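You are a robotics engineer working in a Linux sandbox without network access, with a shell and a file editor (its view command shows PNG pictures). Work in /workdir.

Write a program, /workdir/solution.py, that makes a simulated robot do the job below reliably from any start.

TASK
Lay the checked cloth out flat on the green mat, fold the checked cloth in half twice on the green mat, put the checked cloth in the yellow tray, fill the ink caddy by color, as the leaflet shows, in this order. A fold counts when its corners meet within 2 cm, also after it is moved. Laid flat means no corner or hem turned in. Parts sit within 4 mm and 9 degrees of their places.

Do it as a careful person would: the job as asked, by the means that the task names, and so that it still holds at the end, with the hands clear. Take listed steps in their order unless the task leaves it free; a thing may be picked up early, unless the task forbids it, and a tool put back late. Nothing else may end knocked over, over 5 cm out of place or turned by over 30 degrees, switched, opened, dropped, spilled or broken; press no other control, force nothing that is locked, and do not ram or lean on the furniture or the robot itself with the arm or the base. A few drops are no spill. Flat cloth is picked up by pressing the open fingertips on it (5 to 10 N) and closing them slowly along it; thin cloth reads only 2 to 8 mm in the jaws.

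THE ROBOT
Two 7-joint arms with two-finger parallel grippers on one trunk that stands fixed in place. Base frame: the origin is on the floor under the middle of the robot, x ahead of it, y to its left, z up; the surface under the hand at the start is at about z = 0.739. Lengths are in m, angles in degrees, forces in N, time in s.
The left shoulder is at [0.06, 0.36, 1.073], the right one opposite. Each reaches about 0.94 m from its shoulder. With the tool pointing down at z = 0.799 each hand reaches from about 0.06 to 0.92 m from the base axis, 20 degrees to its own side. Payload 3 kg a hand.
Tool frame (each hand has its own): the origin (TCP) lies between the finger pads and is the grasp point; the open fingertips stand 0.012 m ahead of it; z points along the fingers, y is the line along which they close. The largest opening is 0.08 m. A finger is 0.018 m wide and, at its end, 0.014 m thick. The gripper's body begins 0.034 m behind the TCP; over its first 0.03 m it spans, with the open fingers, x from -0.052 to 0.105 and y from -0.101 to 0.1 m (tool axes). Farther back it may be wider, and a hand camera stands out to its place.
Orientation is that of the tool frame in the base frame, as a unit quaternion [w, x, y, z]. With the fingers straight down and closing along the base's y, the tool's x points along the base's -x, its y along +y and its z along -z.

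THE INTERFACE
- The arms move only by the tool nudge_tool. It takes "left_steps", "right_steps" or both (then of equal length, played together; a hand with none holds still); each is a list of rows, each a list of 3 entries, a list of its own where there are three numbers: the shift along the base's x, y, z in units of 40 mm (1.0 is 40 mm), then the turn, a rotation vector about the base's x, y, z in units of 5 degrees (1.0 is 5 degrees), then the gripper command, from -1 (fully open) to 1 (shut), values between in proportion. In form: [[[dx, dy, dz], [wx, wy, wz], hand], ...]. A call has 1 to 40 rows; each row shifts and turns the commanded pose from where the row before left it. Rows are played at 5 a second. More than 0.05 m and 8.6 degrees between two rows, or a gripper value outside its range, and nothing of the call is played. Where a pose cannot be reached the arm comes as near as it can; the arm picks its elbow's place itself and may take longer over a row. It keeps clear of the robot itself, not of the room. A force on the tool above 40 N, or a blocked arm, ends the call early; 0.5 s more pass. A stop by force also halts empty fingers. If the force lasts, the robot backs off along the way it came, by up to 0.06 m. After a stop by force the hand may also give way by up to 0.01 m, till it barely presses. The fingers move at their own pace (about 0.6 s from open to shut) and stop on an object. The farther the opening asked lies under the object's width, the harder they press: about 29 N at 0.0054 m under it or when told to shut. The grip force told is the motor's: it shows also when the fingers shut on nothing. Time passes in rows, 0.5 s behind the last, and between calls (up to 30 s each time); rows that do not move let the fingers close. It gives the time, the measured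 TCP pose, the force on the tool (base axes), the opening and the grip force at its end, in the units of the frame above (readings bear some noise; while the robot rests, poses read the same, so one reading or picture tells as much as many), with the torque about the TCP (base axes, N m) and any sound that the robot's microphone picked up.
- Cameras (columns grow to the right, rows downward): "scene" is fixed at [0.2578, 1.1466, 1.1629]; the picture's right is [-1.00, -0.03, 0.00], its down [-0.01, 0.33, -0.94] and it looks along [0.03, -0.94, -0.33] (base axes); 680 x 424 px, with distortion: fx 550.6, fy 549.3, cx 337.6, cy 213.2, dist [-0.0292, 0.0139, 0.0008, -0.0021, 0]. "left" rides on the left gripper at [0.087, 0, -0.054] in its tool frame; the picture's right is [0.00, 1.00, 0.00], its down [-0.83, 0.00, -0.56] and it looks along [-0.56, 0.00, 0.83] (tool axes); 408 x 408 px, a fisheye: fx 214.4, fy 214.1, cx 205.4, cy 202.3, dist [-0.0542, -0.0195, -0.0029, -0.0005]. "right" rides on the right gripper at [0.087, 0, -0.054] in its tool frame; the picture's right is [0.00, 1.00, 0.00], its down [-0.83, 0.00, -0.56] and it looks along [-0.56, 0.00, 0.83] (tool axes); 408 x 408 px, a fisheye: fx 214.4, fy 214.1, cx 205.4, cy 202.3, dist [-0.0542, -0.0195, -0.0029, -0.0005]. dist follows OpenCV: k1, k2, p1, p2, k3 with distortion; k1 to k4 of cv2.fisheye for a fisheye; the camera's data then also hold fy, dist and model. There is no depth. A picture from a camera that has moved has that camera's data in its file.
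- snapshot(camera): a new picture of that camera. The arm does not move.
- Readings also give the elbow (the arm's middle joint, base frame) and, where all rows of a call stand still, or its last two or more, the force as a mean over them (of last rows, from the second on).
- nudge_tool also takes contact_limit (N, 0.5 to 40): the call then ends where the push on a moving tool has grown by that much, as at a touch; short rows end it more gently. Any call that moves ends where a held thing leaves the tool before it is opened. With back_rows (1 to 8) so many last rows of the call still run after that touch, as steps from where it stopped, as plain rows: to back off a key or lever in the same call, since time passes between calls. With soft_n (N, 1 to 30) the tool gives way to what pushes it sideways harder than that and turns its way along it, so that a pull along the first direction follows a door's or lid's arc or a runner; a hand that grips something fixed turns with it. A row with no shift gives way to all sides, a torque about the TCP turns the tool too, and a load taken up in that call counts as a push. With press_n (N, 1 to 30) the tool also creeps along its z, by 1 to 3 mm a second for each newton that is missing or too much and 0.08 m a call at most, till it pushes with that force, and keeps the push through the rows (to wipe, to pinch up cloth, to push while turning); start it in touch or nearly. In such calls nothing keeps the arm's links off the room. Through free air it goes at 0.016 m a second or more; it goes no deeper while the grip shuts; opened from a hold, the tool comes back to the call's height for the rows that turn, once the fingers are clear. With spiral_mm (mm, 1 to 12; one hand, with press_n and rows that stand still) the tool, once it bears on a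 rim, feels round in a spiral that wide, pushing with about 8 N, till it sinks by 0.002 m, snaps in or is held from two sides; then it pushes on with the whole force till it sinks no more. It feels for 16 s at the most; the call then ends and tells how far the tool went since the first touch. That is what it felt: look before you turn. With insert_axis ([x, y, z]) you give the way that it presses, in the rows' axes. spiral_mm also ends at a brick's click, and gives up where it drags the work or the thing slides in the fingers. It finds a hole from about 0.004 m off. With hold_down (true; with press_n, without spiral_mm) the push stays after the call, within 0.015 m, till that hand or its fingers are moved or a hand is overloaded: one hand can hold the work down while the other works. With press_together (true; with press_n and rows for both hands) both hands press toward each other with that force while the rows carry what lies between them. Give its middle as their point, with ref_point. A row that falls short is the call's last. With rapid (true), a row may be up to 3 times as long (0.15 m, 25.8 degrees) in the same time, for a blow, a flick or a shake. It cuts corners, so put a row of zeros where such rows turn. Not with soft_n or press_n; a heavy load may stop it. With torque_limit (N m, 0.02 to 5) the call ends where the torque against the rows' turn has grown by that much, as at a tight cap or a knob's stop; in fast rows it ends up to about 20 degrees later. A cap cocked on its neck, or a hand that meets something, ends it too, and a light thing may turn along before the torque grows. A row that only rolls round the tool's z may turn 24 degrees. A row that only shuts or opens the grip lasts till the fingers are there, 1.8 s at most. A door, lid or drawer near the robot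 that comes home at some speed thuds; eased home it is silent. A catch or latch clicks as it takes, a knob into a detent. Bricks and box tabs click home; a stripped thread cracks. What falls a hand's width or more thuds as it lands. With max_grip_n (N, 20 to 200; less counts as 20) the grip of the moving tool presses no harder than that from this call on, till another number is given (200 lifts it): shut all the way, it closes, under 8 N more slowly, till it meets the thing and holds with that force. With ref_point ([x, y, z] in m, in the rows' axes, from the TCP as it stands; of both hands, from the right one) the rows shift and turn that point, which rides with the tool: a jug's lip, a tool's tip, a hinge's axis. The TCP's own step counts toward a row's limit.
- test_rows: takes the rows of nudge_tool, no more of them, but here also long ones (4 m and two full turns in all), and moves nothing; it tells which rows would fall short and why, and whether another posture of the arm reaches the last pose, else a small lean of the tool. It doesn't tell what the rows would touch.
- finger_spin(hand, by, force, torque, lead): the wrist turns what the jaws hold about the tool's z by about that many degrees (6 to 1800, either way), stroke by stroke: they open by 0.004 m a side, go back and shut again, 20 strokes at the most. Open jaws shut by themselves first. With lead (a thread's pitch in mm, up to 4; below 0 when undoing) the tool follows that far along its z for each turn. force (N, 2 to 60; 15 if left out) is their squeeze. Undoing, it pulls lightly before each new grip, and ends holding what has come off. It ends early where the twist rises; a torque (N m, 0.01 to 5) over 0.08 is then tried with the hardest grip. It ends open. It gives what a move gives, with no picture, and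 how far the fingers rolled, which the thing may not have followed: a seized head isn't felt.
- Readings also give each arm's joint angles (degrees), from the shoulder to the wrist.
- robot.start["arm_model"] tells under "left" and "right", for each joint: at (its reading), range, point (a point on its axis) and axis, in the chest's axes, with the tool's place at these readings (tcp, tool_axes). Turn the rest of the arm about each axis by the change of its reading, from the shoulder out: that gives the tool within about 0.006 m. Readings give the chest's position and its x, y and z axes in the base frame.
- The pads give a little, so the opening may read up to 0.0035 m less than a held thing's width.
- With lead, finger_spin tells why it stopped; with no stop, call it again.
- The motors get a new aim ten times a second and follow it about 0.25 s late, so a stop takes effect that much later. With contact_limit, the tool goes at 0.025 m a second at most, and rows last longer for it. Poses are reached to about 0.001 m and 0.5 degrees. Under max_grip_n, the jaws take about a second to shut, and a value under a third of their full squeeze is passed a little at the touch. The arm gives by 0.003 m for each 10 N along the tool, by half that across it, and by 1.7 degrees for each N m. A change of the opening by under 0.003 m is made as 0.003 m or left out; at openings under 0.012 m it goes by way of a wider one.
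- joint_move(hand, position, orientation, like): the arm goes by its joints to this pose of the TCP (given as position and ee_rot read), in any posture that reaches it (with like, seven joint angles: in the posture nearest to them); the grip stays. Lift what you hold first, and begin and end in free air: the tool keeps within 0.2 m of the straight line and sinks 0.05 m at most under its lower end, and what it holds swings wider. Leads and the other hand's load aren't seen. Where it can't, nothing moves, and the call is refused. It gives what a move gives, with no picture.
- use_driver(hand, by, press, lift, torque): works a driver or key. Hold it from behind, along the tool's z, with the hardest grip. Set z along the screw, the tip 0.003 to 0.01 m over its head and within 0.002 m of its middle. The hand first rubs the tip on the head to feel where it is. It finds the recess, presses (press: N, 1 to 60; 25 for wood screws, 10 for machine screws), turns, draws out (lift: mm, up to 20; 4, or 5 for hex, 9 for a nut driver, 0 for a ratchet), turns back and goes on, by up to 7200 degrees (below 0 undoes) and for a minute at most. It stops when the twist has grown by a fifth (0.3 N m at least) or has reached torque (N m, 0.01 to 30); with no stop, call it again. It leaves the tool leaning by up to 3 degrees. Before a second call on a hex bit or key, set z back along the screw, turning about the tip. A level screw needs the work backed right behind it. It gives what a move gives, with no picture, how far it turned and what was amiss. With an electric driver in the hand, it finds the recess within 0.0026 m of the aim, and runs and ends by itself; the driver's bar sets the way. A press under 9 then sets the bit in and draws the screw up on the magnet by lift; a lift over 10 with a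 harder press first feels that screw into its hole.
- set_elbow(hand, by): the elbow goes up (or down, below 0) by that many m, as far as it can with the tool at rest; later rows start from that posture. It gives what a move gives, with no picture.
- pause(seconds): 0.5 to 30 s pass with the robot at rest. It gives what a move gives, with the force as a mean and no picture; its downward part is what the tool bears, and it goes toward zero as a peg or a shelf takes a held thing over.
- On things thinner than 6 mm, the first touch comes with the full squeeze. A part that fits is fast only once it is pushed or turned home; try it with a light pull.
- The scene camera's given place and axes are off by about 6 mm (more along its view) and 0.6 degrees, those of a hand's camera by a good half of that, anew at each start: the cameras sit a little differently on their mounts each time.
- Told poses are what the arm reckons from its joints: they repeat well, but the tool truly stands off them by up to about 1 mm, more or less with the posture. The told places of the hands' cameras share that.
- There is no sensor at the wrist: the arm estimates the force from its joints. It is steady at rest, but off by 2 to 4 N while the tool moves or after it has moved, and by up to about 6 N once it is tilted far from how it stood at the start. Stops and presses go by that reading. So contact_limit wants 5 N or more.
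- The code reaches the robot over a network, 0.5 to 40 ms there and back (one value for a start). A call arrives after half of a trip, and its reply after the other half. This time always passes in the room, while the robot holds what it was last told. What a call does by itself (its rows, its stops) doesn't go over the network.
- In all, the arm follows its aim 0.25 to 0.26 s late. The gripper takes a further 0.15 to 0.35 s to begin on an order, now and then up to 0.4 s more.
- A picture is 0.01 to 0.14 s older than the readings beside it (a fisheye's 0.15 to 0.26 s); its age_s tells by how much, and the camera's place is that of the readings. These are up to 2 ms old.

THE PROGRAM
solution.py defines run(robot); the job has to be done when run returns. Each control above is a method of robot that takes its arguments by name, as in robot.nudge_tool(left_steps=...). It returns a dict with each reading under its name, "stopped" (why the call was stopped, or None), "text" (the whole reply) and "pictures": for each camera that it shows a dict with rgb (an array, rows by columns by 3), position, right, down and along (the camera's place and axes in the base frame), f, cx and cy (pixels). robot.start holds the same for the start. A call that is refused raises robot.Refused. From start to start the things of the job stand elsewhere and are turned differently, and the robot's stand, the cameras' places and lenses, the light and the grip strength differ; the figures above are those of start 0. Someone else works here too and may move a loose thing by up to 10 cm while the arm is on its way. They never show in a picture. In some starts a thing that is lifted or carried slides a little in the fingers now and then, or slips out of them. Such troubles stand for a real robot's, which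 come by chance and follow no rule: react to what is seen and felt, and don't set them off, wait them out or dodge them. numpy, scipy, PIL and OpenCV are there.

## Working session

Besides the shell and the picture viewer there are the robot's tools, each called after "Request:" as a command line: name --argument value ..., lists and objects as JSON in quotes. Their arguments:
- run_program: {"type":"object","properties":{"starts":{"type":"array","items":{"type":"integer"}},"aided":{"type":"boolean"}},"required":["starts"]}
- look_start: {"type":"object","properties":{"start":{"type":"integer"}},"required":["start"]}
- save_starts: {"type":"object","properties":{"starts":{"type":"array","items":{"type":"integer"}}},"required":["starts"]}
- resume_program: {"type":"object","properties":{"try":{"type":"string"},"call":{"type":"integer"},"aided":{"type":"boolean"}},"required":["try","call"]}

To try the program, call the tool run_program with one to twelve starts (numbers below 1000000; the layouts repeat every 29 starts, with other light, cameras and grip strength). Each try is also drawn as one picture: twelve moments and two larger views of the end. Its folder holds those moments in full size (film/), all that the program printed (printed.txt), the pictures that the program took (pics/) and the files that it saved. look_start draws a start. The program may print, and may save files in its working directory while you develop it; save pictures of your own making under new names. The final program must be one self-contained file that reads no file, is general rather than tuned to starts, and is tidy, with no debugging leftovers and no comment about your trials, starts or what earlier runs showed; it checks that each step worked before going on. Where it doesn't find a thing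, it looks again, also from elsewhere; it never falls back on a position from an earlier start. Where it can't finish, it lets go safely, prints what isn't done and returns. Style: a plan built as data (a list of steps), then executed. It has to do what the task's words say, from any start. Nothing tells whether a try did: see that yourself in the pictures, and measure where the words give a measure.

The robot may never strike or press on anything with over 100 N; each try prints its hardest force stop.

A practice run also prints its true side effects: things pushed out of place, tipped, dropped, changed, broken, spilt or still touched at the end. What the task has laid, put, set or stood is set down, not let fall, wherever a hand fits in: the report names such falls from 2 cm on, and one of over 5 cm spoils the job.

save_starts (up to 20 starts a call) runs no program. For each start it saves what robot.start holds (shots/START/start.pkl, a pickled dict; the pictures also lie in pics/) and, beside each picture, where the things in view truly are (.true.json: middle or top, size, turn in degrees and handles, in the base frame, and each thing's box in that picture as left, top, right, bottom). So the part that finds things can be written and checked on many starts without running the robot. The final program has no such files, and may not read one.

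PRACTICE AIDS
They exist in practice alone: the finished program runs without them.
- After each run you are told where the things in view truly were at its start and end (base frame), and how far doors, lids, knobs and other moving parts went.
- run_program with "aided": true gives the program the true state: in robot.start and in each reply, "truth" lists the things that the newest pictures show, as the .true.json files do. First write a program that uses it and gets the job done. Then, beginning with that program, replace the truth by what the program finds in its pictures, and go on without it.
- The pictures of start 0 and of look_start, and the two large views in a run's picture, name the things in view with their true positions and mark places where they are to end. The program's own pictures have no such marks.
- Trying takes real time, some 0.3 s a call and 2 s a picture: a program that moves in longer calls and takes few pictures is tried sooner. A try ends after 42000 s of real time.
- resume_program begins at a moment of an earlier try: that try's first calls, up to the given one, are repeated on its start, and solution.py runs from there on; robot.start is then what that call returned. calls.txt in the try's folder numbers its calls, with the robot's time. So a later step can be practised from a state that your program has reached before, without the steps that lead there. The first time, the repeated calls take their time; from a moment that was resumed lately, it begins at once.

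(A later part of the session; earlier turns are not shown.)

```bash
cd /workdir && ls src tools exp | head -150 && ls runs | tail -12 && cat tools/build.sh && cat exp/e90.py
```

```text
exp:
60_cloth_0104.txt
base0.py
cal_0.pkl
cal_1.pkl
cal_10.pkl
cal_102.pkl
cal_107.pkl
cal_11.pkl
cal_116.pkl
cal_117.pkl
cal_118.pkl
cal_119.pkl
cal_12.pkl
cal_120.pkl
cal_121.pkl
cal_123.pkl
cal_124.pkl
cal_125.pkl
cal_126.pkl
cal_127.pkl
cal_128.pkl
cal_13.pkl
cal_130.pkl
cal_14.pkl
cal_15.pkl
cal_16.pkl
cal_17.pkl
cal_18.pkl
cal_19.pkl
cal_2.pkl
cal_20.pkl
cal_203.pkl
cal_204.pkl
cal_205.pkl
cal_206.pkl
cal_207.pkl
cal_208.pkl
cal_21.pkl
cal_210.pkl
cal_211.pkl
cal_212.pkl
cal_213.pkl
cal_214.pkl
cal_215.pkl
cal_216.pkl
cal_217.pkl
cal_218.pkl
cal_219.pkl
cal_22.pkl
cal_220.pkl
cal_221.pkl
cal_222.pkl
cal_223.pkl
cal_224.pkl
cal_225.pkl
cal_226.pkl
cal_227.pkl
cal_228.pkl
cal_229.pkl
cal_23.pkl
cal_230.pkl
cal_231.pkl
cal_232.pkl
cal_233.pkl
cal_234.pkl
cal_235.pkl
cal_237.pkl
cal_238.pkl
cal_239.pkl
cal_24.pkl
cal_240.pkl
cal_241.pkl
cal_242.pkl
cal_243.pkl
cal_244.pkl
cal_245.pkl
cal_246.pkl
cal_248.pkl
cal_25.pkl
cal_250.pkl
cal_251.pkl
cal_253.pkl
cal_254.pkl
cal_255.pkl
cal_256.pkl
cal_257.pkl
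cal_258.pkl
cal_259.pkl
cal_26.pkl
cal_260.pkl
cal_261.pkl
cal_262.pkl
cal_263.pkl
cal_264.pkl
cal_266.pkl
cal_268.pkl
cal_269.pkl
cal_27.pkl
cal_270.pkl
cal_271.pkl
cal_272.pkl
cal_273.pkl
cal_274.pkl
cal_28.pkl
cal_285.pkl
cal_29.pkl
cal_3.pkl
cal_30.pkl
cal_301.pkl
cal_302.pkl
cal_303.pkl
cal_304.pkl
cal_306.pkl
cal_307.pkl
cal_308.pkl
cal_309.pkl
cal_31.pkl
cal_311.pkl
cal_312.pkl
cal_313.pkl
cal_315.pkl
cal_316.pkl
cal_318.pkl
cal_32.pkl
cal_33.pkl
cal_4.pkl
cal_400.pkl
cal_403.pkl
cal_406.pkl
cal_407.pkl
cal_408.pkl
cal_417.pkl
cal_418.pkl
cal_423.pkl
cal_44.pkl
cal_49.pkl
cal_5.pkl
cal_51.pkl
cal_53.pkl
cal_6.pkl
cal_62.pkl
cal_7.pkl
cal_73.pkl
cal_78.pkl
cal_8.pkl
cal_80.pkl
cal_9.pkl
cal_91.pkl
dev.py
176_start420
176_start421
176_start422
176_start423
177_start400
177_start403
177_start406
177_start407
177_start408
177_start417
177_start418
177_start423
#!/bin/bash
# build.sh [extra files appended]
cd /workdir; cat src/*.py "$@" > solution.py; cat src/*.py > tools/sol.py
if [ $# -gt 0 ]; then echo 'run = quiet(run)' >> solution.py; fi
python3 -m py_compile solution.py
def _lay(self, lays, layers):
    arms, t, z = self.arms, self.table, self.table.mat_z + RELEASE_HEIGHT[layers]
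    ends = {hold.hand: hold.pose(goal, 0.0, z, tilt) for hold, goal, tilt in lays}
    hold, goal, tilt = lays[0]
    def note(tag):
        scene(arms, tag, quietly=True); c = TRUTH['checked cloth']
        pickle.dump(dict(c=dict(c), goal=(goal.centre, goal.yaw), tilt=tilt, hand=hold.hand, n=_N[0], opening=arms.opening(hold.hand), mat_z=t.mat_z), open(tag + '.pkl', 'wb'))
    note('taken')
    self.carry({hand: [arms.pose(hand).towards(end, share).raised(0.09 * np.sin(np.pi * share))
                       for share in np.sin(np.linspace(0.1, np.pi / 2, 28)) ** 2] for hand, end in ends.items()})
    note('pre'); arms.picture(hold.hand)
    o = OTHER[hold.hand]; r = facing(goal.yaw - 90 * SIDE[o], 5)
    try:
        t.travel({o: arms.within_reach(o, Pose(at(goal.world([-0.1, 0.26 * SIDE[o]]), t.z + 0.17), r))}, FULL_OPENING)
    except Trouble as e: log('TR', e)
    arms.picture(o); note('pre2')
    arms.play({hold.hand: [(hold.pose(goal, opening, z, tilt, opening), opening)
                           for opening in np.linspace(0.012, 0.06, 11).repeat(2)] for hold, goal, tilt in lays})
    arms.lift([hold.hand for hold, _, _ in lays], 0.05)
    note('post'); arms.picture(o)
Fingers.lay_over = _lay
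watch(Fingers, 'lay_over')
def run(robot):
    execute(make_plan(robot)[:4], (Trouble, robot.Refused))
```

```bash
cd /workdir && cat src/60_cloth.py
```

```text
# ---------------------------------------------------------------- handling the cloth

HOME = np.array([0.0, 0.03])
PLEAT_WIDTH = 0.044
PLEAT_LEAD = {"left": -0.001, "right": 0.002}
OVERHANG = 0.02
CORNER_OVERHANG = 0.027
RELEASE_HEIGHT = {1: 0.023, 2: 0.027}
RELEASE_TILTS = (-34, -26, -18, -10, -2)
TRAY_WAY = np.array([(-0.056, 0.012), (-0.04, 0.055), (0.005, 0.12), (0.085, 0.165)])
DIPS = ((30, 0.028), (25, 0.026), (22, 0.023), (19, 0.02), (17, 0.017), (14, 0.013))


@dataclass
class Hold:
    """How a hand takes an end of the folded cloth: turned by yaw and leant against that end's frame."""
    hand: str
    yaw: float
    lean: float

    def pose(self, frame, along, z, tilt, opening=0.0):
        """The fingers swung ahead by tilt, with the lower one's tip at a point of the frame's first axis."""
        ahead, r = at(frame.axes[0], 0), facing(frame.yaw + self.yaw, self.lean)
        swing = turn(np.cross(ahead, UP), tilt)
        offset = ahead * np.sign(tilt) * opening / 2 - r.apply(UP) * FINGERTIP
        return Pose(at(frame.world([along, 0.0]), z) + swing.apply(offset), swing * r)


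class Fingers:
    """What the fingers do to cloth: pinch, pat, slide and let go."""
    HOVER = 0.028

    def __init__(self, table):
        self.table, self.arms = table, table.arms

    def hover(self, poses, opening, clearance=0.09):
        self.table.travel({hand: pose.raised(self.HOVER) for hand, pose in poses.items()}, opening, clearance)

    def land(self, poses):
        for hand in poses:
            self.arms.swing_elbow_out(hand)
        self.arms.move({hand: pose.raised(0.009) for hand, pose in poses.items()}, 0.05)
        for hand, pose in poses.items():
            if not self.arms.touch_down(hand, pose.raised(-0.012)):
                raise Trouble("the fingers met no surface")

    def pinch(self, poses, width):
        """Presses the open fingers on the cloth and closes them along it."""
        self.land(poses)
        for _ in range(4):
            openings = np.linspace(width, 0.0, int(width / 0.0039) + 2).repeat(2)
            if not self.arms.play({hand: [(Pose(self.arms.pose(hand).p, pose.r), opening) for opening in openings]
                                   for hand, pose in poses.items()}, press_n=8):
                break
            width = max(self.arms.opening(hand) for hand in poses)
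        self.arms.move({hand: self.arms.pose(hand).raised(0.01) for hand in poses}, 0.05, opening=0.0)

    def holding(self, hands, layers=1):
        return all(self.arms.opening(hand) >= 0.8 * layers * CLOTH_THICKNESS for hand in hands)

    def carry(self, paths):
        """Takes the held cloth along a list of poses for each hand."""
        while self.arms.play({hand: [(pose, 0.0) for pose in path] for hand, path in paths.items()}):
            hand, path = next(iter(paths.items()))
            reached = int(np.argmin([self.arms.pose(hand).gap(pose)[0] for pose in path]))
            if not self.holding(paths) or reached == len(path) - 1:
                break
            paths = {hand: path[reached + 1:] for hand, path in paths.items()}
        if not self.holding(paths):
            raise Trouble("the cloth slipped from the fingers")

    def draw(self, goals, speed=0.1):
        self.arms.move(goals, speed, within=0.008)
        if not self.holding(goals):
            raise Trouble("the cloth slipped from the fingers")

    def let_go(self, hands, ahead):
        """Opens the fingers a little, towards the side that the held fold is to fall on."""
        self.arms.play({hand: [(self.arms.pose(hand).shifted(at(ahead, 0) * (opening / 2 - 0.004)), opening)
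                               for opening in (0.012, 0.018, 0.024, 0.03)] for hand in hands})
        self.arms.lift(hands, 0.05)

    def pat(self, spots, yaw, layers):
        """Presses the cloth flat at each of the spots."""
        floor, opening = self.table.mat_z, 0.02
        hand, rs = self.table.stance(spots, [yaw])
        self.table.make_room(hand, min(spots, key=lambda xy: SIDE[hand] * xy[1]))
        poses = [on_tips(xy, floor + layers * CLOTH_THICKNESS - 0.001, r) for xy, r in zip(spots, rs)]
        self.hover({hand: poses[0]}, opening)
        track = []
        for last, pose in zip(poses[:1] + poses, poses):
            shares = np.linspace(0, 1, int(np.ceil(np.max(np.divide(last.gap(pose), [0.04, 7])))) + 1)[1:]
            track += [last.towards(pose, share).raised(self.HOVER) for share in shares]
            track += [pose.raised(height) for height in (0.024, 0.014, 0.005, 0.0, 0.0, 0.0, 0.016, self.HOVER)]
        self.arms.play({hand: [(pose, opening) for pose in track]})

    def drag(self, legs, opening, force, stride=0.012):
        """Takes the pressing fingers level from one pose to another. Tells why they stopped, if they did."""
        distance, angle = np.max([start.gap(goal) for start, goal in legs.values()], 0)
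        shares = np.r_[0, np.linspace(0, 1, int(max(distance / stride, angle / 3, 3)) + 1)]
        return self.arms.play({
            hand: [(start.towards(goal, share).raised(self.arms.pose(hand).p[2] - start.p[2]), opening)
                   for share in shares] for hand, (start, goal) in legs.items()}, press_n=force)

    def slide(self, ways, opening=0.012, force=8, squeeze=0.0):
        """Presses the fingertips on the cloth at the first of their poses, and slides it along through the others.

        A squeeze raises a low wave between the fingers.
        """
        starts = {hand: way[0] for hand, way in ways.items()}
        self.hover(starts, opening)
        self.land(starts)
        for leg in range(max(map(len, ways.values())) - 1):
            if self.drag({hand: way[leg:leg + 2] for hand, way in ways.items()}, opening - squeeze, force):
                break
        self.arms.lift(ways, self.HOVER)

    def comb(self, frame):
        """Turns crumpled cloth a quarter round and slides it half over the table's edge and back.

        The edge turns out what is tucked under on that side. The fingers stay on the cloth until it is back.
        """
        table, arms, mat, lead = self.table, self.arms, self.table.mat, 0.2 * frame.size[1]
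        start = frame.world([0.0, lead])
        home, brink = mat.world([HOME + [lead, 0.0], [table.edge + lead, HOME[1]]])
        hand = min(HANDS, key=lambda hand: abs(arms.distance(hand, home) - 0.6))
        if arms.distance(hand, brink) < 0.35:
            raise Trouble("neither arm has room to open out the cloth at the table's edge")
        yaw = 90 + 90 * SIDE[hand]
        r = table.leaning(hand, [home, brink], mat.yaw + yaw)
        grip = {hand: on_tips(start, table.mat_z + 0.004, table.leaning(hand, [start], frame.yaw + yaw + 90))}
        table.make_room(hand, min(home, start, key=lambda xy: SIDE[hand] * xy[1]))
        self.hover(grip, 0.06)
        self.land(grip)
        for goal in (home, brink, home):
            for stride in (0.008, 0.003, 0.003, 0.003):
                now = arms.pose(hand)
                leg = on_tips(now.tip, table.mat_z, now.r), on_tips(goal, table.mat_z, r)
                if not self.drag({hand: leg}, 0.06, 6, stride):
                    break
        arms.lift([hand], 0.05)

    def turn_about(self, start, goal, yaws, force):
        """Slides folded cloth from one frame to another, with the open fingers pressed on its middle."""
        table, swing = self.table, wrap(goal.yaw - start.yaw)

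        def way(hand, yaw):
            r = table.leaning(hand, [start.centre], yaw - swing)
            return [on_tips(start.centre, table.mat_z, r), on_tips(goal.centre, table.mat_z, turn(UP, swing) * r)]

        def ease(option):
            hand, poses = option
            roll = self.arms.twist(hand, poses[1]) - self.arms.twist(hand, poses[0])
            return min(self.arms.reserve(hand, *poses), 0.1) - poses[0].r.apply(UP)[2] - (abs(roll - swing) > 180)

        hand, poses = max(((hand, way(hand, goal.yaw + yaw)) for yaw, hand in product(yaws, HANDS)), key=ease)
        table.make_room(hand, min(start.centre, goal.centre, key=lambda xy: SIDE[hand] * xy[1]))
        self.slide({hand: poses}, 0.07, force)

    def take_overhang(self, hold, end, depth, layers):
        """Reaches under the end that stands out over the table's edge, turns it up and takes it that deep by its faces.

        Gives how much of the cloth stands in the jaws: the more, the lower they dipped and the thicker it reads.
        """
        table, arms, hand = self.table, self.arms, hold.hand
        edge = table.edge - table.mat.local(end.centre)[0]
        table.make_room(hand, end.centre)
        table.travel({hand: hold.pose(end, -0.006, table.z + 0.05, 20, FULL_OPENING)}, FULL_OPENING)
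        for tilt, dip in DIPS:
            way = [hold.pose(end, along, table.z + height, tilt, FULL_OPENING) for along, height in (
                (-0.006, 0.02), (-0.006, -dip), (min(dip * np.tan(np.radians(tilt)) - 0.002, edge - 0.004), -dip),
                (edge - 0.004, 0.002), (depth, 0.012))]
            if arms.can_reach(hand, [pose.raised(-0.005) for pose in way]):
                break
        for pose in way:
            arms.move({hand: pose}, 0.05)
        arms.play({hand: [(hold.pose(end, depth, table.z + 0.012, tilt, opening), opening)
                          for opening in np.r_[np.linspace(0.07, 0, 8), 0, 0, 0]]})
        if not self.holding([hand], layers):
            raise Trouble("the fingers did not catch all layers of the cloth")
        return dip + np.interp(arms.opening(hand) / (layers * CLOTH_THICKNESS), (1.1, 1.35), (0.006, 0.0135))

    def lay_over(self, lays, layers):
        """Carries each held end over in an arc to its goal and tilt, and draws the opening fingers off it."""
        arms, z = self.arms, self.table.mat_z + RELEASE_HEIGHT[layers]
        ends = {hold.hand: hold.pose(goal, 0.0, z, tilt) for hold, goal, tilt in lays}
        self.carry({hand: [arms.pose(hand).towards(end, share).raised(0.09 * np.sin(np.pi * share))
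                           for share in np.sin(np.linspace(0.1, np.pi / 2, 28)) ** 2] for hand, end in ends.items()})
        arms.play({hold.hand: [(hold.pose(goal, opening, z, tilt, opening), opening)
                               for opening in np.linspace(0.012, 0.06, 11).repeat(2)] for hold, goal, tilt in lays})
        arms.lift([hold.hand for hold, _, _ in lays], 0.05)

    def put_down(self, hand):
        """Brings the held cloth down on the mat: the higher it hangs, the farther from the table's edge."""
        table, pose = self.table, self.arms.pose(hand)
        height = pose.p[2] - table.mat_z
        spot = table.mat.world(np.clip(table.mat.local(pose.p), [min(height - 0.23, 0.0), -0.1], 0.1))
        table.make_room(hand, spot)
        for level in (height, min(height, 0.03)):
            goal = self.arms.within_reach(hand, Pose(at(spot, table.mat_z + level), pose.r))
            self.arms.move({hand: goal}, 0.08, within=0.02)

    def release(self):
        """Lays down whatever cloth the fingers hold, and lifts them clear."""
        arms = self.arms
        shut = sorted((hand for hand in HANDS if not arms.asked_opening[hand]), key=arms.opening)
        for hand in shut:
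            if hand == shut[-1] and self.holding([hand]):
                self.put_down(hand)
            arms.set_opening([hand], FULL_OPENING)
        for hand in HANDS:
            if arms.pose(hand).p[2] < self.table.z + 0.1:
                arms.lift([hand], 0.1)
```

```bash
cd /workdir && cat src/66_steps.py
```

```text
class Cloth:
    """The steps of the job that concern the cloth."""
    SPOTS = ((-0.07, 0.34), (-0.05, 0.0), (-0.07, 0.55), (-0.07, -0.25))
    TRAY_SPOTS = ((0.15, 0.34), (0.05, 0.42), (0.22, 0.48), (0.1, 0.2))

    def __init__(self, table):
        self.table, self.arms, self.fingers = table, table.arms, Fingers(table)
        self.middle = self.folded = self.tray = None
        self.laundry_edge = -np.inf
        self.creased = False

    def look(self, spots, height=0.22, thickness=0.002, hand=None):
        hand = hand or self.table.nearer_hand(np.mean(spots, 0))
        return Sight(self.table, [self.table.look_at(hand, xy, height, self.table.mat.yaw) for xy in spots], thickness)

    def find(self):
        """Looks for the loose cloth where it should be or is likely to be, until it is seen from right above."""
        mat = self.table.mat
        for spot in ([] if self.middle is None else [self.middle]) + list(mat.world(self.SPOTS)):
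            with suppress(Trouble):
                for _ in range(3):
                    sight = self.look([spot + 0.02 * mat.axes[0]], 0.3)
                    self.middle = sight.middle
                    if np.linalg.norm(sight.middle - spot) < 0.07:
                        return sight
                    spot = sight.middle
        raise Trouble("the cloth is not to be seen")

    def look_at_mat(self):
        return self.look(self.table.mat.world(HOME + [[-0.04, 0.0], [0.06, 0.0]]), 0.27)

    def lies_on_mat(self, sight, size, slack, corner_gap):
        """Whether the cloth lies on the mat as a full rectangle of about that size."""
        return (np.abs(np.sort(sight.rect.size) - size).max() < slack and sight.corner_gaps().max() < corner_gap
                and self.table.mat.inset(sight.outline).min() > 0)

    def is_flat(self):
        """Cloth that has been crumpled keeps its creases, and lies a little smaller for them."""
        shrinkage = 0.007 * self.creased
        return self.lies_on_mat(self.look_at_mat(), CLOTH_SIDE - shrinkage, 0.01 + shrinkage, 0.015)

    def is_halved(self):
        return self.lies_on_mat(self.look_at_folded(), [CLOTH_SIDE / 2, CLOTH_SIDE - 0.007], 0.011, 0.0095)

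    def is_quartered(self):
        return self.lies_on_mat(self.look_at_folded(), CLOTH_SIDE / 2, 0.014, 0.019)

    def is_stowed(self):
        self.find_tray()
        sight = self.look([self.tray.centre], 0.22, 0.008)
        return self.tray.inset(sight.outline).min() > -0.01 and sight.rect.size.max() < CLOTH_SIDE / 2 + 0.03

    def look_at_folded(self):
        """Finds the folded cloth anew. Its frame runs along the first fold and has that on its left."""
        spots = [[-0.1, 0.0], [0.1, 0.0]] if self.folded.size[0] > 0.2 else [[0.0, 0.0]]
        sight = self.look(self.folded.world(spots), 0.22, 0.005)
        self.folded = sight.rect.seen_along(self.folded.yaw)
        return sight

    def push_over_step(self, sight):
        """Pushes the spread cloth's leading hem onto the mat; aslant, so that it climbs the mat's edge."""
        table, mat = self.table, self.table.mat
        near, far = sight.corners()[2:]
        hem = Rect(far, sight.rect.size, angle_of(far - near))
        yaw = hem.yaw if mat.inset(far) > 0.003 else mat.yaw + 14
        frames = [hem, Rect(far, hem.size, yaw), Rect(far - mat.axes[1] * (0.028 - mat.inset(far)), hem.size, yaw)]
        short_of_mat = max(0.043 + 0.18 * np.sin(np.radians(yaw - mat.yaw)), 0.08)
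        spots = [frame.world([-0.13, short_of_mat]) for frame in frames]
        hand, rs = table.stance(spots, [hem.yaw + 90])
        table.make_room(hand, spots[-1])
        self.fingers.slide({hand: [on_tips(xy, table.z, turn(UP, frame.yaw - hem.yaw) * r)
                                   for xy, frame, r in zip(spots, frames, rs)]}, 0.07, squeeze=0.005)

    def draw_onto_mat(self, sight):
        """Slides the spread cloth by its leading corner past the tray and onto the mat, as far as one hand reaches."""
        table, mat, hem = self.table, self.table.mat, sight.hem(FAR)
        inward = np.array([-0.016, 0.007])
        start = mat.local(sight.corners()[3] + inward @ hem.axes)
        goal = HOME + inward + np.array([0.5, -0.5]) * CLOTH_SIDE - [0.06, 0.0]
        bend = np.array([min(start[0], goal[0] - 0.05), min(start[1], goal[1] + 0.03)])
        spots = mat.world([*np.linspace(start, bend, 4), goal])
        skews = max(wrap(hem.yaw - mat.yaw), 0) * np.array([1.0, 0.7, 0.4, 0.1, 0.1])
        for count in range(len(spots), 1, -1):
            hand, rs = table.stance(spots[:count], [mat.yaw + 90])
            if all(r.apply(UP)[2] < -0.98 for r in rs):
                break
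        table.make_room(hand, min(spots[:count], key=lambda xy: SIDE[hand] * xy[1]))
        self.fingers.slide({hand: [on_tips(xy, table.mat_z, turn(UP, skew) * r)
                                   for xy, skew, r in zip(spots, skews, rs)]})
        self.middle = spots[count - 1] + np.array([-0.12, 0.15]) @ mat.axes

    def square_up(self, end=FAR, reach=CLOTH_SIDE / 2 + 0.002, depth=0.025):
        """Draws the spread cloth taut by the corners at one end, until that hem lies so far from the mat's middle."""
        table, mat, sight, ways = self.table, self.table.mat, self.look_at_mat(), {}
        hem = sight.hem(end)
        for hand, corner in zip(HANDS, sight.hem_corners(end)):
            inward = np.array([-depth * end, -0.03 * SIDE[hand]])
            start = corner + inward @ hem.axes
            goal = mat.world(HOME + inward + [reach * end, SIDE[hand] * (CLOTH_SIDE / 2 + 0.002)])
            yaws = (35, 60, 90) if end == FAR else (90,)
            _, (r, _) = table.stance([goal, start], [mat.yaw - SIDE[hand] * yaw for yaw in yaws], [hand])
            ways[hand] = [on_tips(start, table.mat_z, turn(UP, hem.yaw - mat.yaw) * r), on_tips(goal, table.mat_z, r)]
        table.travel({hand: way[0].shifted([0, 0.05 * SIDE[hand], 0.12]) for hand, way in ways.items()})
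        self.fingers.slide(ways)

    def check_free(self, sight):
        """Raises Trouble where the laundry that the cloth leant on has come along with it."""
        if len(sight.at_laundry):
            edge = self.table.mat.local(sight.at_laundry)[:, 1].max()
            self.laundry_edge = max(edge, self.laundry_edge)
            if edge < self.laundry_edge - 0.05:
                raise Trouble("the cloth is caught in the laundry")

    def open_out(self, sight):
        """Combs the crumpled cloth over the table's edge side by side, and draws out the pleats between."""
        self.middle, self.creased = self.table.mat.world(HOME), True
        for _ in range(8):
            self.fingers.comb(replace(sight.rect, centre=sight.middle))
            sight = self.look_at_mat()
            if sight.area > 0.68 * CLOTH_SIDE ** 2 and np.ptp(sight.hem_corners(FAR)[:, 1]) > 0.22:
                self.square_up()
                sight = self.look_at_mat()
            if sight.area > 0.88 * CLOTH_SIDE ** 2 and sight.corner_gaps().max() < 0.025:
                return self.square_up(NEAR, CLOTH_SIDE / 2 + 0.02)
        raise Trouble("the cloth does not open out")

    def bring_onto_mat(self):
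        mat = self.table.mat
        for _ in range(6):
            sight = self.find()
            self.check_free(sight)
            corner = sight.corners()[3]
            if self.creased or sight.area < 0.5 * CLOTH_SIDE ** 2:
                return self.open_out(sight)
            if mat.inset(corner) < 0.012:
                self.push_over_step(sight)
            elif mat.local(corner)[1] > HOME[1] - CLOTH_SIDE / 2 + 0.02:
                self.draw_onto_mat(sight)
            else:
                return
        raise Trouble("the cloth does not come onto the mat")

    def lay_flat(self):
        self.bring_onto_mat()
        self.square_up()

    def fold_once(self):
        """Creased cloth does not hang straight: it is folded by its corners, if both arms have room to take them."""
        lane = self.table.mat.shifted([self.table.edge - OVERHANG, HOME[1]])
        room = min(self.arms.distance(hand, lane.world([0.0, 0.12 * SIDE[hand]])) for hand in HANDS)
        if self.creased and room > 0.37:
            self.fold_by_corners(lane)
        else:
            self.fold_by_middle()

    def fold_by_corners(self, lane):
        """Slides the near hem out over the table's edge, takes its two corners there and lays them on the far ones."""
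        table, fingers, z, lays = self.table, self.fingers, self.table.mat_z + RELEASE_HEIGHT[1], []
        self.folded = Rect(lane.world([0.75 * CLOTH_SIDE, 0.0]), np.array([1.0, 0.5]) * CLOTH_SIDE, lane.yaw + 90)
        self.square_up(NEAR, OVERHANG - table.edge, 0.06)
        for hand, corner in zip(HANDS, lane.local(self.look_at_mat().hem_corners(FAR))):
            hold = Hold(hand, -90 * SIDE[hand], 0)
            bite = fingers.take_overhang(hold, lane.shifted([0.0, 0.122 * SIDE[hand]]), OVERHANG + 0.001, 1)
            goal = lane.shifted(corner + [0.009 - bite, -0.024 * SIDE[hand]])
            tilt = max(RELEASE_TILTS,
                       key=lambda tilt: min(self.arms.reserve(hand, hold.pose(goal, 0.06, z, tilt, 0.06)), 0.01))
            lays.append((hold, goal, tilt))
        fingers.lay_over(lays, 1)
        fingers.pat(lane.world([[CLOTH_SIDE / 2 + 0.008, y] for y in np.linspace(0.12, -0.12, 4)]), lane.yaw, 2)

    def fold_by_middle(self):
        """Lifts the cloth by its middle line, so that the halves hang together, and lays it down trailing."""
        table, fingers, mat = self.table, self.fingers, self.table.mat
        piece = self.look_at_mat().rect
        lane = Rect(mat.world(HOME + [np.clip(0.565 - mat.centre[0], -0.015, 0.065), 0.0]), MAT_SIZE, mat.yaw)
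        self.folded = Rect(lane.world([-0.03, 0.0]), np.array([1.0, 0.5]) * CLOTH_SIDE, lane.yaw + 90)
        aside = {hand: 0.086 * SIDE[hand] for hand in HANDS}
        upright = {hand: table.leaning(hand, lane.world([[x, aside[hand]] for x in (-0.1, 0.1)]),
                                       lane.yaw - 90 * SIDE[hand], 10.0) for hand in HANDS}

        def pose(hand, frame, along, height):
            return on_tips(frame.world([along, aside[hand]]), table.mat_z + height,
                           turn(UP, frame.yaw - lane.yaw) * upright[hand])

        table.travel({hand: pose(hand, piece, 0, 0.13).shifted([0, 0.06 * SIDE[hand], 0]) for hand in HANDS},
                     PLEAT_WIDTH)
        halfway = {hand: Sight(table, [self.arms.picture(hand)]).halfway(piece, aside[hand]) for hand in HANDS}
        grips = {hand: pose(hand, piece, halfway[hand] + PLEAT_LEAD[hand], 0) for hand in HANDS}
        fingers.hover(grips, PLEAT_WIDTH)
        fingers.pinch(grips, PLEAT_WIDTH)
        fingers.draw({hand: pose(hand, piece, 0.02, 0.08) for hand in HANDS})
        fingers.draw({hand: pose(hand, lane, 0.11, 0.16) for hand in HANDS})
        fingers.carry({hand: [pose(hand, lane, along, np.interp(along, [-0.08, 0.04, 0.12], [0.008, 0.115, 0.138]))
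                              for along in np.linspace(0.1, -0.1, 23)] for hand in HANDS})
        fingers.let_go(HANDS, -lane.axes[0])
        fingers.pat(lane.world([[-0.108, y] for y in np.linspace(0.12, -0.12, 4)]), lane.yaw, 2)

    def choose_hold(self, goals):
        """The easiest way to take an end at the table's edge: the hold, the lane and the tilt at its goals.

        Goals gives, for a hold and the end's frame, the poses to be reached under each tilt, the best tilt first.
        """
        table, options = self.table, []
        for hand, yaw, lean, lane in product(HANDS, (90, -90), (0, -12), np.linspace(-0.09, 0.09, 7)):
            hold, end = Hold(hand, yaw, lean), table.mat.shifted([table.edge - OVERHANG, lane])
            takes = [hold.pose(end, 0.0, table.z + height, 30, FULL_OPENING) for height in (-0.03, 0.1)]
            for rank, (tilt, poses) in enumerate(goals(hold, end).items()):
                reserve = self.arms.reserve(hand, *takes, *poses)
                strain = (200 * max(0.015 - reserve, 0) - 3 * min(reserve, 0.04) + 0.5 * rank - 0.04 * lean
                          + 2 * abs(lane) + abs(self.arms.twist(hand, takes[0])) / 2000
                          + (yaw > 0 and lane < -0.06))
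                options.append((strain, hold, lane, tilt))
        return min(options, key=lambda option: option[0])[1:]

    def over_edge(self, sight, end, overhang, lane, yaws):
        """Slides the cloth so that a frame on its end stands out over the table's edge; gives that frame anew."""
        table = self.table
        outline, middle, swing = end.local(sight.outline), end.local(sight.middle), self.folded.yaw - end.yaw
        goal = table.mat.shifted([table.edge - overhang, lane])
        for force in (5, 7, 9):
            self.fingers.turn_about(end.shifted(middle), goal.shifted(middle), yaws, force)
            self.folded = Rect(goal.world(middle), self.folded.size, goal.yaw + swing)
            sight = self.look([goal.world(middle + [0.02, 0.0])], 0.24, 0.004)
            end = sight.follow(goal.shifted(middle), goal.world(outline[outline[:, 0] > 0.05])).shifted(-middle)
            if abs(goal.local(end.centre)[0]) < 0.005 and abs(wrap(end.yaw - goal.yaw)) < 5:
                return end
        raise Trouble("the cloth does not slide to the table's edge")

    def fold_again(self):
        """Turns the strip's right end to the table's edge, takes it there and lays it on the other end."""
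        z, aside = self.table.mat_z + RELEASE_HEIGHT[2], -0.005
        hold, lane, tilt = self.choose_hold(lambda hold, end: {
            tilt: [hold.pose(end, CLOTH_SIDE + 0.02, z, tilt, 0.04)] for tilt in RELEASE_TILTS})
        sight = self.look_at_folded()
        hind, middle = sight.extent(self.folded, aside)[0], np.mean(sight.extent(self.folded, -0.055))
        end = self.over_edge(sight, self.folded.shifted([hind, aside]), OVERHANG, lane, (90, -90))
        bite = self.fingers.take_overhang(hold, end, OVERHANG + 0.001, 2)
        self.fingers.lay_over([(hold, end.shifted([2 * (middle - hind) - bite + 0.003, -0.002]), tilt)], 2)
        self.folded = Rect(end.world([0.75 * CLOTH_SIDE, -aside]), np.full(2, CLOTH_SIDE / 2), end.yaw)

    def find_tray(self):
        """Looks for the tray where it was last or is likely to be, and then once more from right above it."""
        table = self.table
        for spot in ([self.tray.centre] if self.tray else []) + list(table.mat.world(self.TRAY_SPOTS)):
            hand = table.nearer_hand(spot)
            tray = tray_in(table, table.look_at(hand, spot, 0.24 if self.tray else 0.3, table.mat.yaw))
            if tray and (not self.tray or np.linalg.norm(tray.centre - spot) > 0.02):
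                tray = tray_in(table, table.look_at(hand, tray.centre, 0.22, table.mat.yaw))
            if tray:
                self.tray = tray.seen_along(table.mat.yaw)
                return
        raise Trouble("the tray is not to be seen")

    def into_tray(self, hold):
        """The way along the tray's diagonal on which the hanging packet comes to lie in it."""
        diagonal = Rect(self.tray.centre, self.tray.size, self.tray.yaw + 45)
        return [hold.pose(diagonal, along, self.table.z + TRAY_FLOOR + np.interp(along, *TRAY_WAY.T),
                          np.interp(along, [-0.06, -0.02], [20, 40]))
                for along in np.linspace(TRAY_WAY[-1, 0], TRAY_WAY[0, 0], 18)]

    def stow(self):
        """Turns the packet's loose corners to the table's edge, takes it there and lays it trailing into the tray."""
        table, fingers, arms = self.table, self.fingers, self.arms
        floor = table.z + TRAY_FLOOR
        self.find_tray()
        hold, lane, tilt = self.choose_hold(lambda hold, end: {20: self.into_tray(hold)[::17]})
        sight = self.look_at_folded()
        corner = Rect(self.folded.corners()[3], self.folded.size, self.folded.yaw + 135)
        end = self.over_edge(sight, corner, CORNER_OVERHANG, lane, (90, -90, 0, 180))
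        fingers.take_overhang(hold, end, CORNER_OVERHANG + 0.006, 4)
        hand = hold.hand
        for along, height in ((0.03, 0.07), (0.06, 0.14), (0.13, 0.22)):
            fingers.draw({hand: hold.pose(end, along, floor + height, 40)})
        for _ in range(3):
            fingers.draw({hand: self.into_tray(hold)[0].raised(0.06)})
            tray = tray_in(table, arms.picture(hand))
            if not tray or np.linalg.norm(tray.centre - self.tray.centre) < 0.015:
                break
            self.tray = tray.seen_along(self.tray.yaw)
        fingers.draw({hand: self.into_tray(hold)[0]})
        fingers.carry({hand: self.into_tray(hold)})
        diagonal = Rect(self.tray.centre, self.tray.size, self.tray.yaw + 45)
        along, z = TRAY_WAY[0, 0], floor + TRAY_WAY[0, 1]
        arms.play({hand: [(hold.pose(diagonal, along - 0.7 * opening, z + 0.3 * opening, tilt, opening), opening)
                          for opening in np.linspace(0.012, 0.036, 6)]})
        arms.lift([hand], 0.05)
```

```bash
cd /workdir && tools/build.sh && cmp solution.py /tmp/final_175.py && echo same; cat tools/off.py; cat tools/fin.py; ls runs/177_start417 | tail -30; cat src/50_sight.py
```

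```text
same
import sys,glob,pickle,numpy as np
from sol import *
import sol
np.set_printoptions(precision=3,suppress=True,linewidth=160)
class FakeRobot:
    def __init__(s): s.start={'chest position':[0,0,1.073]}
def snap(run,n): return pickle.load(open(glob.glob(f'/workdir/runs/{run}/snap{n:03d}_*')[0],'rb'))
def setup(mat,mat_z=0.741,cad=(0.1,-0.325)):
    t=Table(Arms(FakeRobot()));t.mat=mat;t.mat_z=mat_z;t.edge=-0.2045
    f=Filler(t);c=f.caddy
    c.rect=Rect(mat.world(cad),CADDY_SIZE,mat.yaw);c.hand=t.nearer_hand(c.rect.centre)
    return t,f,c
def place(c,p,xy,tilt=0,yaw=0,floor=None):
    r=turn(UP,yaw)*turn([0,1,0],tilt)
    p.pose=Pose(at(xy,(c.floor_at(xy) if floor is None else floor)+p.kind.rest_height(r)),r)
def lean_of(r): return np.degrees(np.arcsin(-r.apply([1,0,0])[2]))
def show(tr):
    if tr is None: return 'None'
    ax=(tr.r*tr.pick.r.inv()).apply(tr.part.axis)
    return '%s pick yaw %.0f lean %.0f -> yaw %.0f lean %.0f tilt %.0f strain %.1f spot %s'%(tr.part.name,tr.pick.yaw,lean_of(tr.pick.r),Pose(0,tr.r).yaw,lean_of(tr.r),np.degrees(np.arccos(np.clip(ax[2],-1,1))),tr.strain,tr.spot)
import numpy as np,itertools
D={
400:(-112,[[0.727,0.301,0.744],[0.728,0.317,0.75],[0.726,0.307,0.748],[0.731,0.311,0.746]]),
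401:(-67,[[0.704,0.429,0.74],[0.704,0.437,0.749],[0.712,0.435,0.747],[0.714,0.436,0.742]]),
402:(-96,[[0.606,0.429,0.748],[0.608,0.426,0.753],[0.61,0.418,0.753],[0.614,0.431,0.75]]),
403:(-116,[[0.636,0.442,0.749],[0.636,0.447,0.756],[0.634,0.437,0.756],[0.643,0.444,0.751]]),
405:(-117,[[0.79,0.311,0.744],[0.788,0.314,0.75],[0.789,0.308,0.75],[0.801,0.307,0.746]]),
406:(-79,[[0.536,0.415,0.744],[0.527,0.41,0.75],[0.53,0.404,0.748],[0.535,0.411,0.746]]),
407:(-98,[[0.56,0.442,0.738],[0.557,0.437,0.745],[0.56,0.431,0.744],[0.566,0.442,0.74]]),
408:(-82,[[0.689,0.312,0.746],[0.689,0.314,0.753],[0.693,0.31,0.752],[0.7,0.315,0.748]]),
409:(-109,[[0.786,0.179,0.742],[0.787,0.183,0.748],[0.789,0.178,0.747],[0.795,0.178,0.744]]),
410:(-102,[[0.659,0.283,0.749],[0.66,0.269,0.752],[0.654,0.275,0.756],[0.662,0.287,0.747]]),
411:(-105,[[0.595,0.256,0.745],[0.589,0.248,0.752],[0.591,0.243,0.75],[0.601,0.254,0.747]]),
413:(-95,[[0.807,0.234,0.746],[0.806,0.242,0.752],[0.807,0.233,0.75],[0.817,0.237,0.748]]),
414:(-98,[[0.56,0.361,0.749],[0.564,0.362,0.754],[0.567,0.351,0.753],[0.568,0.362,0.751]]),
415:(-92,[[0.596,0.412,0.753],[0.602,0.421,0.762],[0.603,0.415,0.761],[0.604,0.415,0.756]]),
416:(-95,[[0.572,0.433,0.753],[0.582,0.435,0.759],[0.583,0.432,0.757],[0.581,0.437,0.755]]),
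417:(-95,[[0.628,0.366,0.737],[0.638,0.383,0.743],[0.635,0.385,0.742],[0.64,0.37,0.739]]),
418:(-125,[[0.643,0.418,0.749],[0.656,0.429,0.753],[0.655,0.424,0.753],[0.655,0.415,0.751]]),
419:(-108,[[0.747,0.282,0.754],[0.742,0.284,0.764],[0.743,0.28,0.764],[0.752,0.286,0.758]]),
420:(-87,[[0.603,0.328,0.741],[0.598,0.333,0.747],[0.603,0.328,0.747],[0.613,0.332,0.743]]),
421:(-95,[[0.753,0.171,0.76],[0.757,0.174,0.761],[0.746,0.198,0.758],[0.745,0.208,0.757]]),
422:(-100,[[0.711,0.307,0.75],[0.712,0.314,0.758],[0.717,0.307,0.757],[0.723,0.308,0.752]]),
423:(-98,[[0.596,0.485,0.742],[0.601,0.497,0.754],[0.615,0.483,0.753],[0.607,0.491,0.745]]),
}
A=[]
for s,(y,C) in D.items():
    C=np.array(C)*1000;a=np.radians(y+90);R=np.array([[np.cos(a),np.sin(a),0],[-np.sin(a),np.cos(a),0],[0,0,1]])
    L=(C-C[3])@R.T;d={p:np.linalg.norm(C[p[0]]-C[p[1]]) for p in itertools.combinations(range(4),2)}
    w=max(d,key=d.get);print(s,'c0',L[0].round(),'c2',L[2].round(),'c1',L[1].round(),'worst',w,round(d[w],1))
    if s not in(410,421):A.append(L)
A=np.array(A);print(A.mean(0).round(1));print(A.std(0).round(1))
snap017_s_slide.pkl
snap018_l_look_at_mat.look.pkl
snap019_l_look_at_mat.look.pkl
snap020_l_look_at_mat.look.pkl
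snap021_l_look_at_mat.look.pkl
snap022_l_fold_once.fold_by_middle.pkl
snap023_r_fold_once.fold_by_middle.pkl
snap024_s_pinch.pkl
snap025_s_let_go.pkl
snap026_s_pat.pkl
snap027_l_look_at_folded.look.pkl
snap028_l_look_at_folded.look.pkl
snap029_l_look_at_folded.look.pkl
snap030_l_look_at_folded.look.pkl
snap031_s_slide.pkl
snap032_l_over_edge.look.pkl
snap033_s_take_overhang.pkl
snap034_l_fold_again._t.pkl
snap035_s_taken.pkl
snap036_s_pre.pkl
snap037_l_fold_again._lay.pkl
snap038_r_fold_again._lay.pkl
snap039_s_pre2.pkl
snap040_s_post.pkl
snap041_r_fold_again._lay.pkl
snap042_s_lay_over.pkl
snap043_s_fold_again.pkl
snap044_l_look_at_folded.look.pkl
solution.py
taken.pkl
# ---------------------------------------------------------------- seeing the cloth and the tray

CLOTH_SIDE = 0.302
CLOTH_THICKNESS = 0.0011
CHECK_PERIOD = CLOTH_SIDE / 12
FAR, NEAR = 1, -1
TRAY_SIDE = 0.195
TRAY_RIM = 0.028
TRAY_FLOOR = 0.004


def table_view(table, pictures, z, cell):
    """The mat and the table to its left in the plan view, in true colours: grid, colours and what is in view."""
    mat = table.mat
    grid = Grid(Rect(mat.world([0.125, 0.22]), np.array([0.65, 0.96]), mat.yaw), cell)
    rgb, seen = plan_view(pictures, grid, z)
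    return grid, without_cast(rgb, seen & (mat.inset(grid.xy) < -0.01)), seen


def tray_in(table, picture):
    """The tray's rim, fitted to those of its edges that nothing covers; None where too little of it shows."""
    grid, rgb, seen = table_view(table, [picture], table.z + TRAY_RIM, 0.002)
    patches = grid.patches(grid.opened(grid.closed(seen & (yellowness(rgb) > 0.1), 0.004), 0.004), 0.3 * TRAY_SIDE ** 2)
    if not patches:
        return None
    outline = grid.outline(patches[0])
    covered = grid.grown(~seen, 0.006) | grid.grown(grid.opened(redness(rgb) > 0.2, 0.002), 0.022)
    edges = outline[grid.read(covered, outline) < 0.5]
    box = Rect.around(outline)

    def placed(v):
        return Rect(box.centre + v[:2] / 1000, np.full(2, TRAY_SIDE), box.yaw + v[2])

    def misses(v):
        return 1000 * np.r_[placed(v).inset(edges), np.minimum(placed(v).inset(outline), 0)]

    tray = placed(least_squares(misses, np.zeros(3), loss="soft_l1").x)
    return tray if np.sum(np.abs(tray.inset(edges)) < 0.005) * grid.cell > 1.5 * TRAY_SIDE else None


class Sight:
    """The cloth as the pictures show it in the plan view."""

    def __init__(self, table, pictures, height=0.002):
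        grid, rgb, seen = table_view(table, pictures, table.mat_z + height, 0.0015)
        self.grid = grid
        yellow = grid.opened(seen & (yellowness(rgb) > 0.1), 0.006)
        laundry = grid.opened(seen & (blueness(rgb) > 0.1) & (table.mat.inset(grid.xy) < -0.005), 0.004)
        laundry = ndimage.binary_fill_holes(laundry)
        self.red = red = np.where(seen, redness(rgb), 0.0)
        checks = grid.opened(red > 0.2, 0.002)
        checked = grid.closed((red > 0.07) & grid.grown(checks, 0.012), 0.014)
        inset = table.mat.inset(grid.xy)
        mask = seen & (greenness(rgb) < 0.1) & (checked | (inset > 0.005)) & ~yellow & ~laundry
        patches = grid.patches(grid.opened(mask, 0.003) & grid.grown(checks, 0.03), 0.003)
        if not patches:
            raise Trouble("the cloth is not to be seen")
        self.mask = ndimage.binary_fill_holes(patches[0])
        self.area = grid.area(self.mask)
        self.middle = grid.xy[self.mask].mean(0)
        self.outline = grid.outline(self.mask)
        self.edges = self.outline[grid.read(grid.grown(seen, -0.005), self.outline) > 0.5]
        self.at_laundry = self.outline[grid.read(grid.grown(laundry, 0.01), self.outline) > 0.5]
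        self.rect = Rect.along(self.outline).seen_along(table.mat.yaw)

    def extent(self, frame, aside):
        """Where the cloth begins and ends along the frame's first axis, that far aside of it."""
        local = frame.local(self.outline)
        band = local[np.abs(local[:, 1] - aside) < 0.012, 0]
        if not (np.any(band < 0) and np.any(band > 0)):
            raise Trouble("the cloth does not lie as it should")
        return np.median(band[band < 0]), np.median(band[band > 0])

    def halfway(self, frame, aside):
        """The place along the frame's first axis that has as many checks before it as behind it."""
        begin, end = self.extent(frame, aside)
        band = Grid(Rect(frame.world([(begin + end) / 2, aside]), np.array([end - begin - 0.004, CHECK_PERIOD]),
                         frame.yaw), 0.001)
        stripes = self.grid.read(self.red, band.xy).mean(1)
        along = frame.local(band.xy[:, 0])[:, 0]
        wave = (stripes - ndimage.gaussian_filter1d(stripes, 20)) * np.exp(-2j * np.pi * along / CHECK_PERIOD)
        phase = np.unwrap(np.angle(ndimage.gaussian_filter1d(wave, 14, mode="constant")))
        count = along / CHECK_PERIOD + phase / (2 * np.pi)
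        stripe_edge = np.round(count[0] + count[-1] - 0.5) / 2 + 0.25
        return np.interp(stripe_edge, count, along)

    def corners(self):
        """The outline's outermost points towards the corners of its rectangle."""
        outward = np.sign(self.rect.local(self.rect.corners()))
        return self.outline[(self.rect.local(self.outline) @ outward.T).argmax(0)]

    def hem_corners(self, end):
        """The left and the right corner at the FAR or the NEAR end."""
        return self.corners()[[0, 3] if end == FAR else [1, 2]]

    def hem(self, end):
        """A frame between the two corners at that end, its first axis pointing away from the robot."""
        left, right = self.hem_corners(end)
        return Rect((left + right) / 2, self.rect.size, angle_of(left - right) - 90)

    def corner_gaps(self):
        """How far the cloth stays from each corner of its rectangle."""
        return cKDTree(self.outline).query(self.rect.corners())[0]

    def follow(self, frame, outline):
        """Where a frame has gone, judged by a part of the outline that was seen with it before."""
        local, edges = frame.local(outline), cKDTree(self.edges)

        def moved(v):
            return Rect(frame.centre + v[:2] / 1000, frame.size, frame.yaw + v[2] / 2)

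        def misses(v):
            return np.r_[edges.query(moved(v).world(local))[0] * 1000, 0.1 * v]

        v = np.zeros(3)
        for scale in (6.0, 1.5):
            v = least_squares(misses, v, loss="cauchy", f_scale=scale).x
        return moved(v)
```

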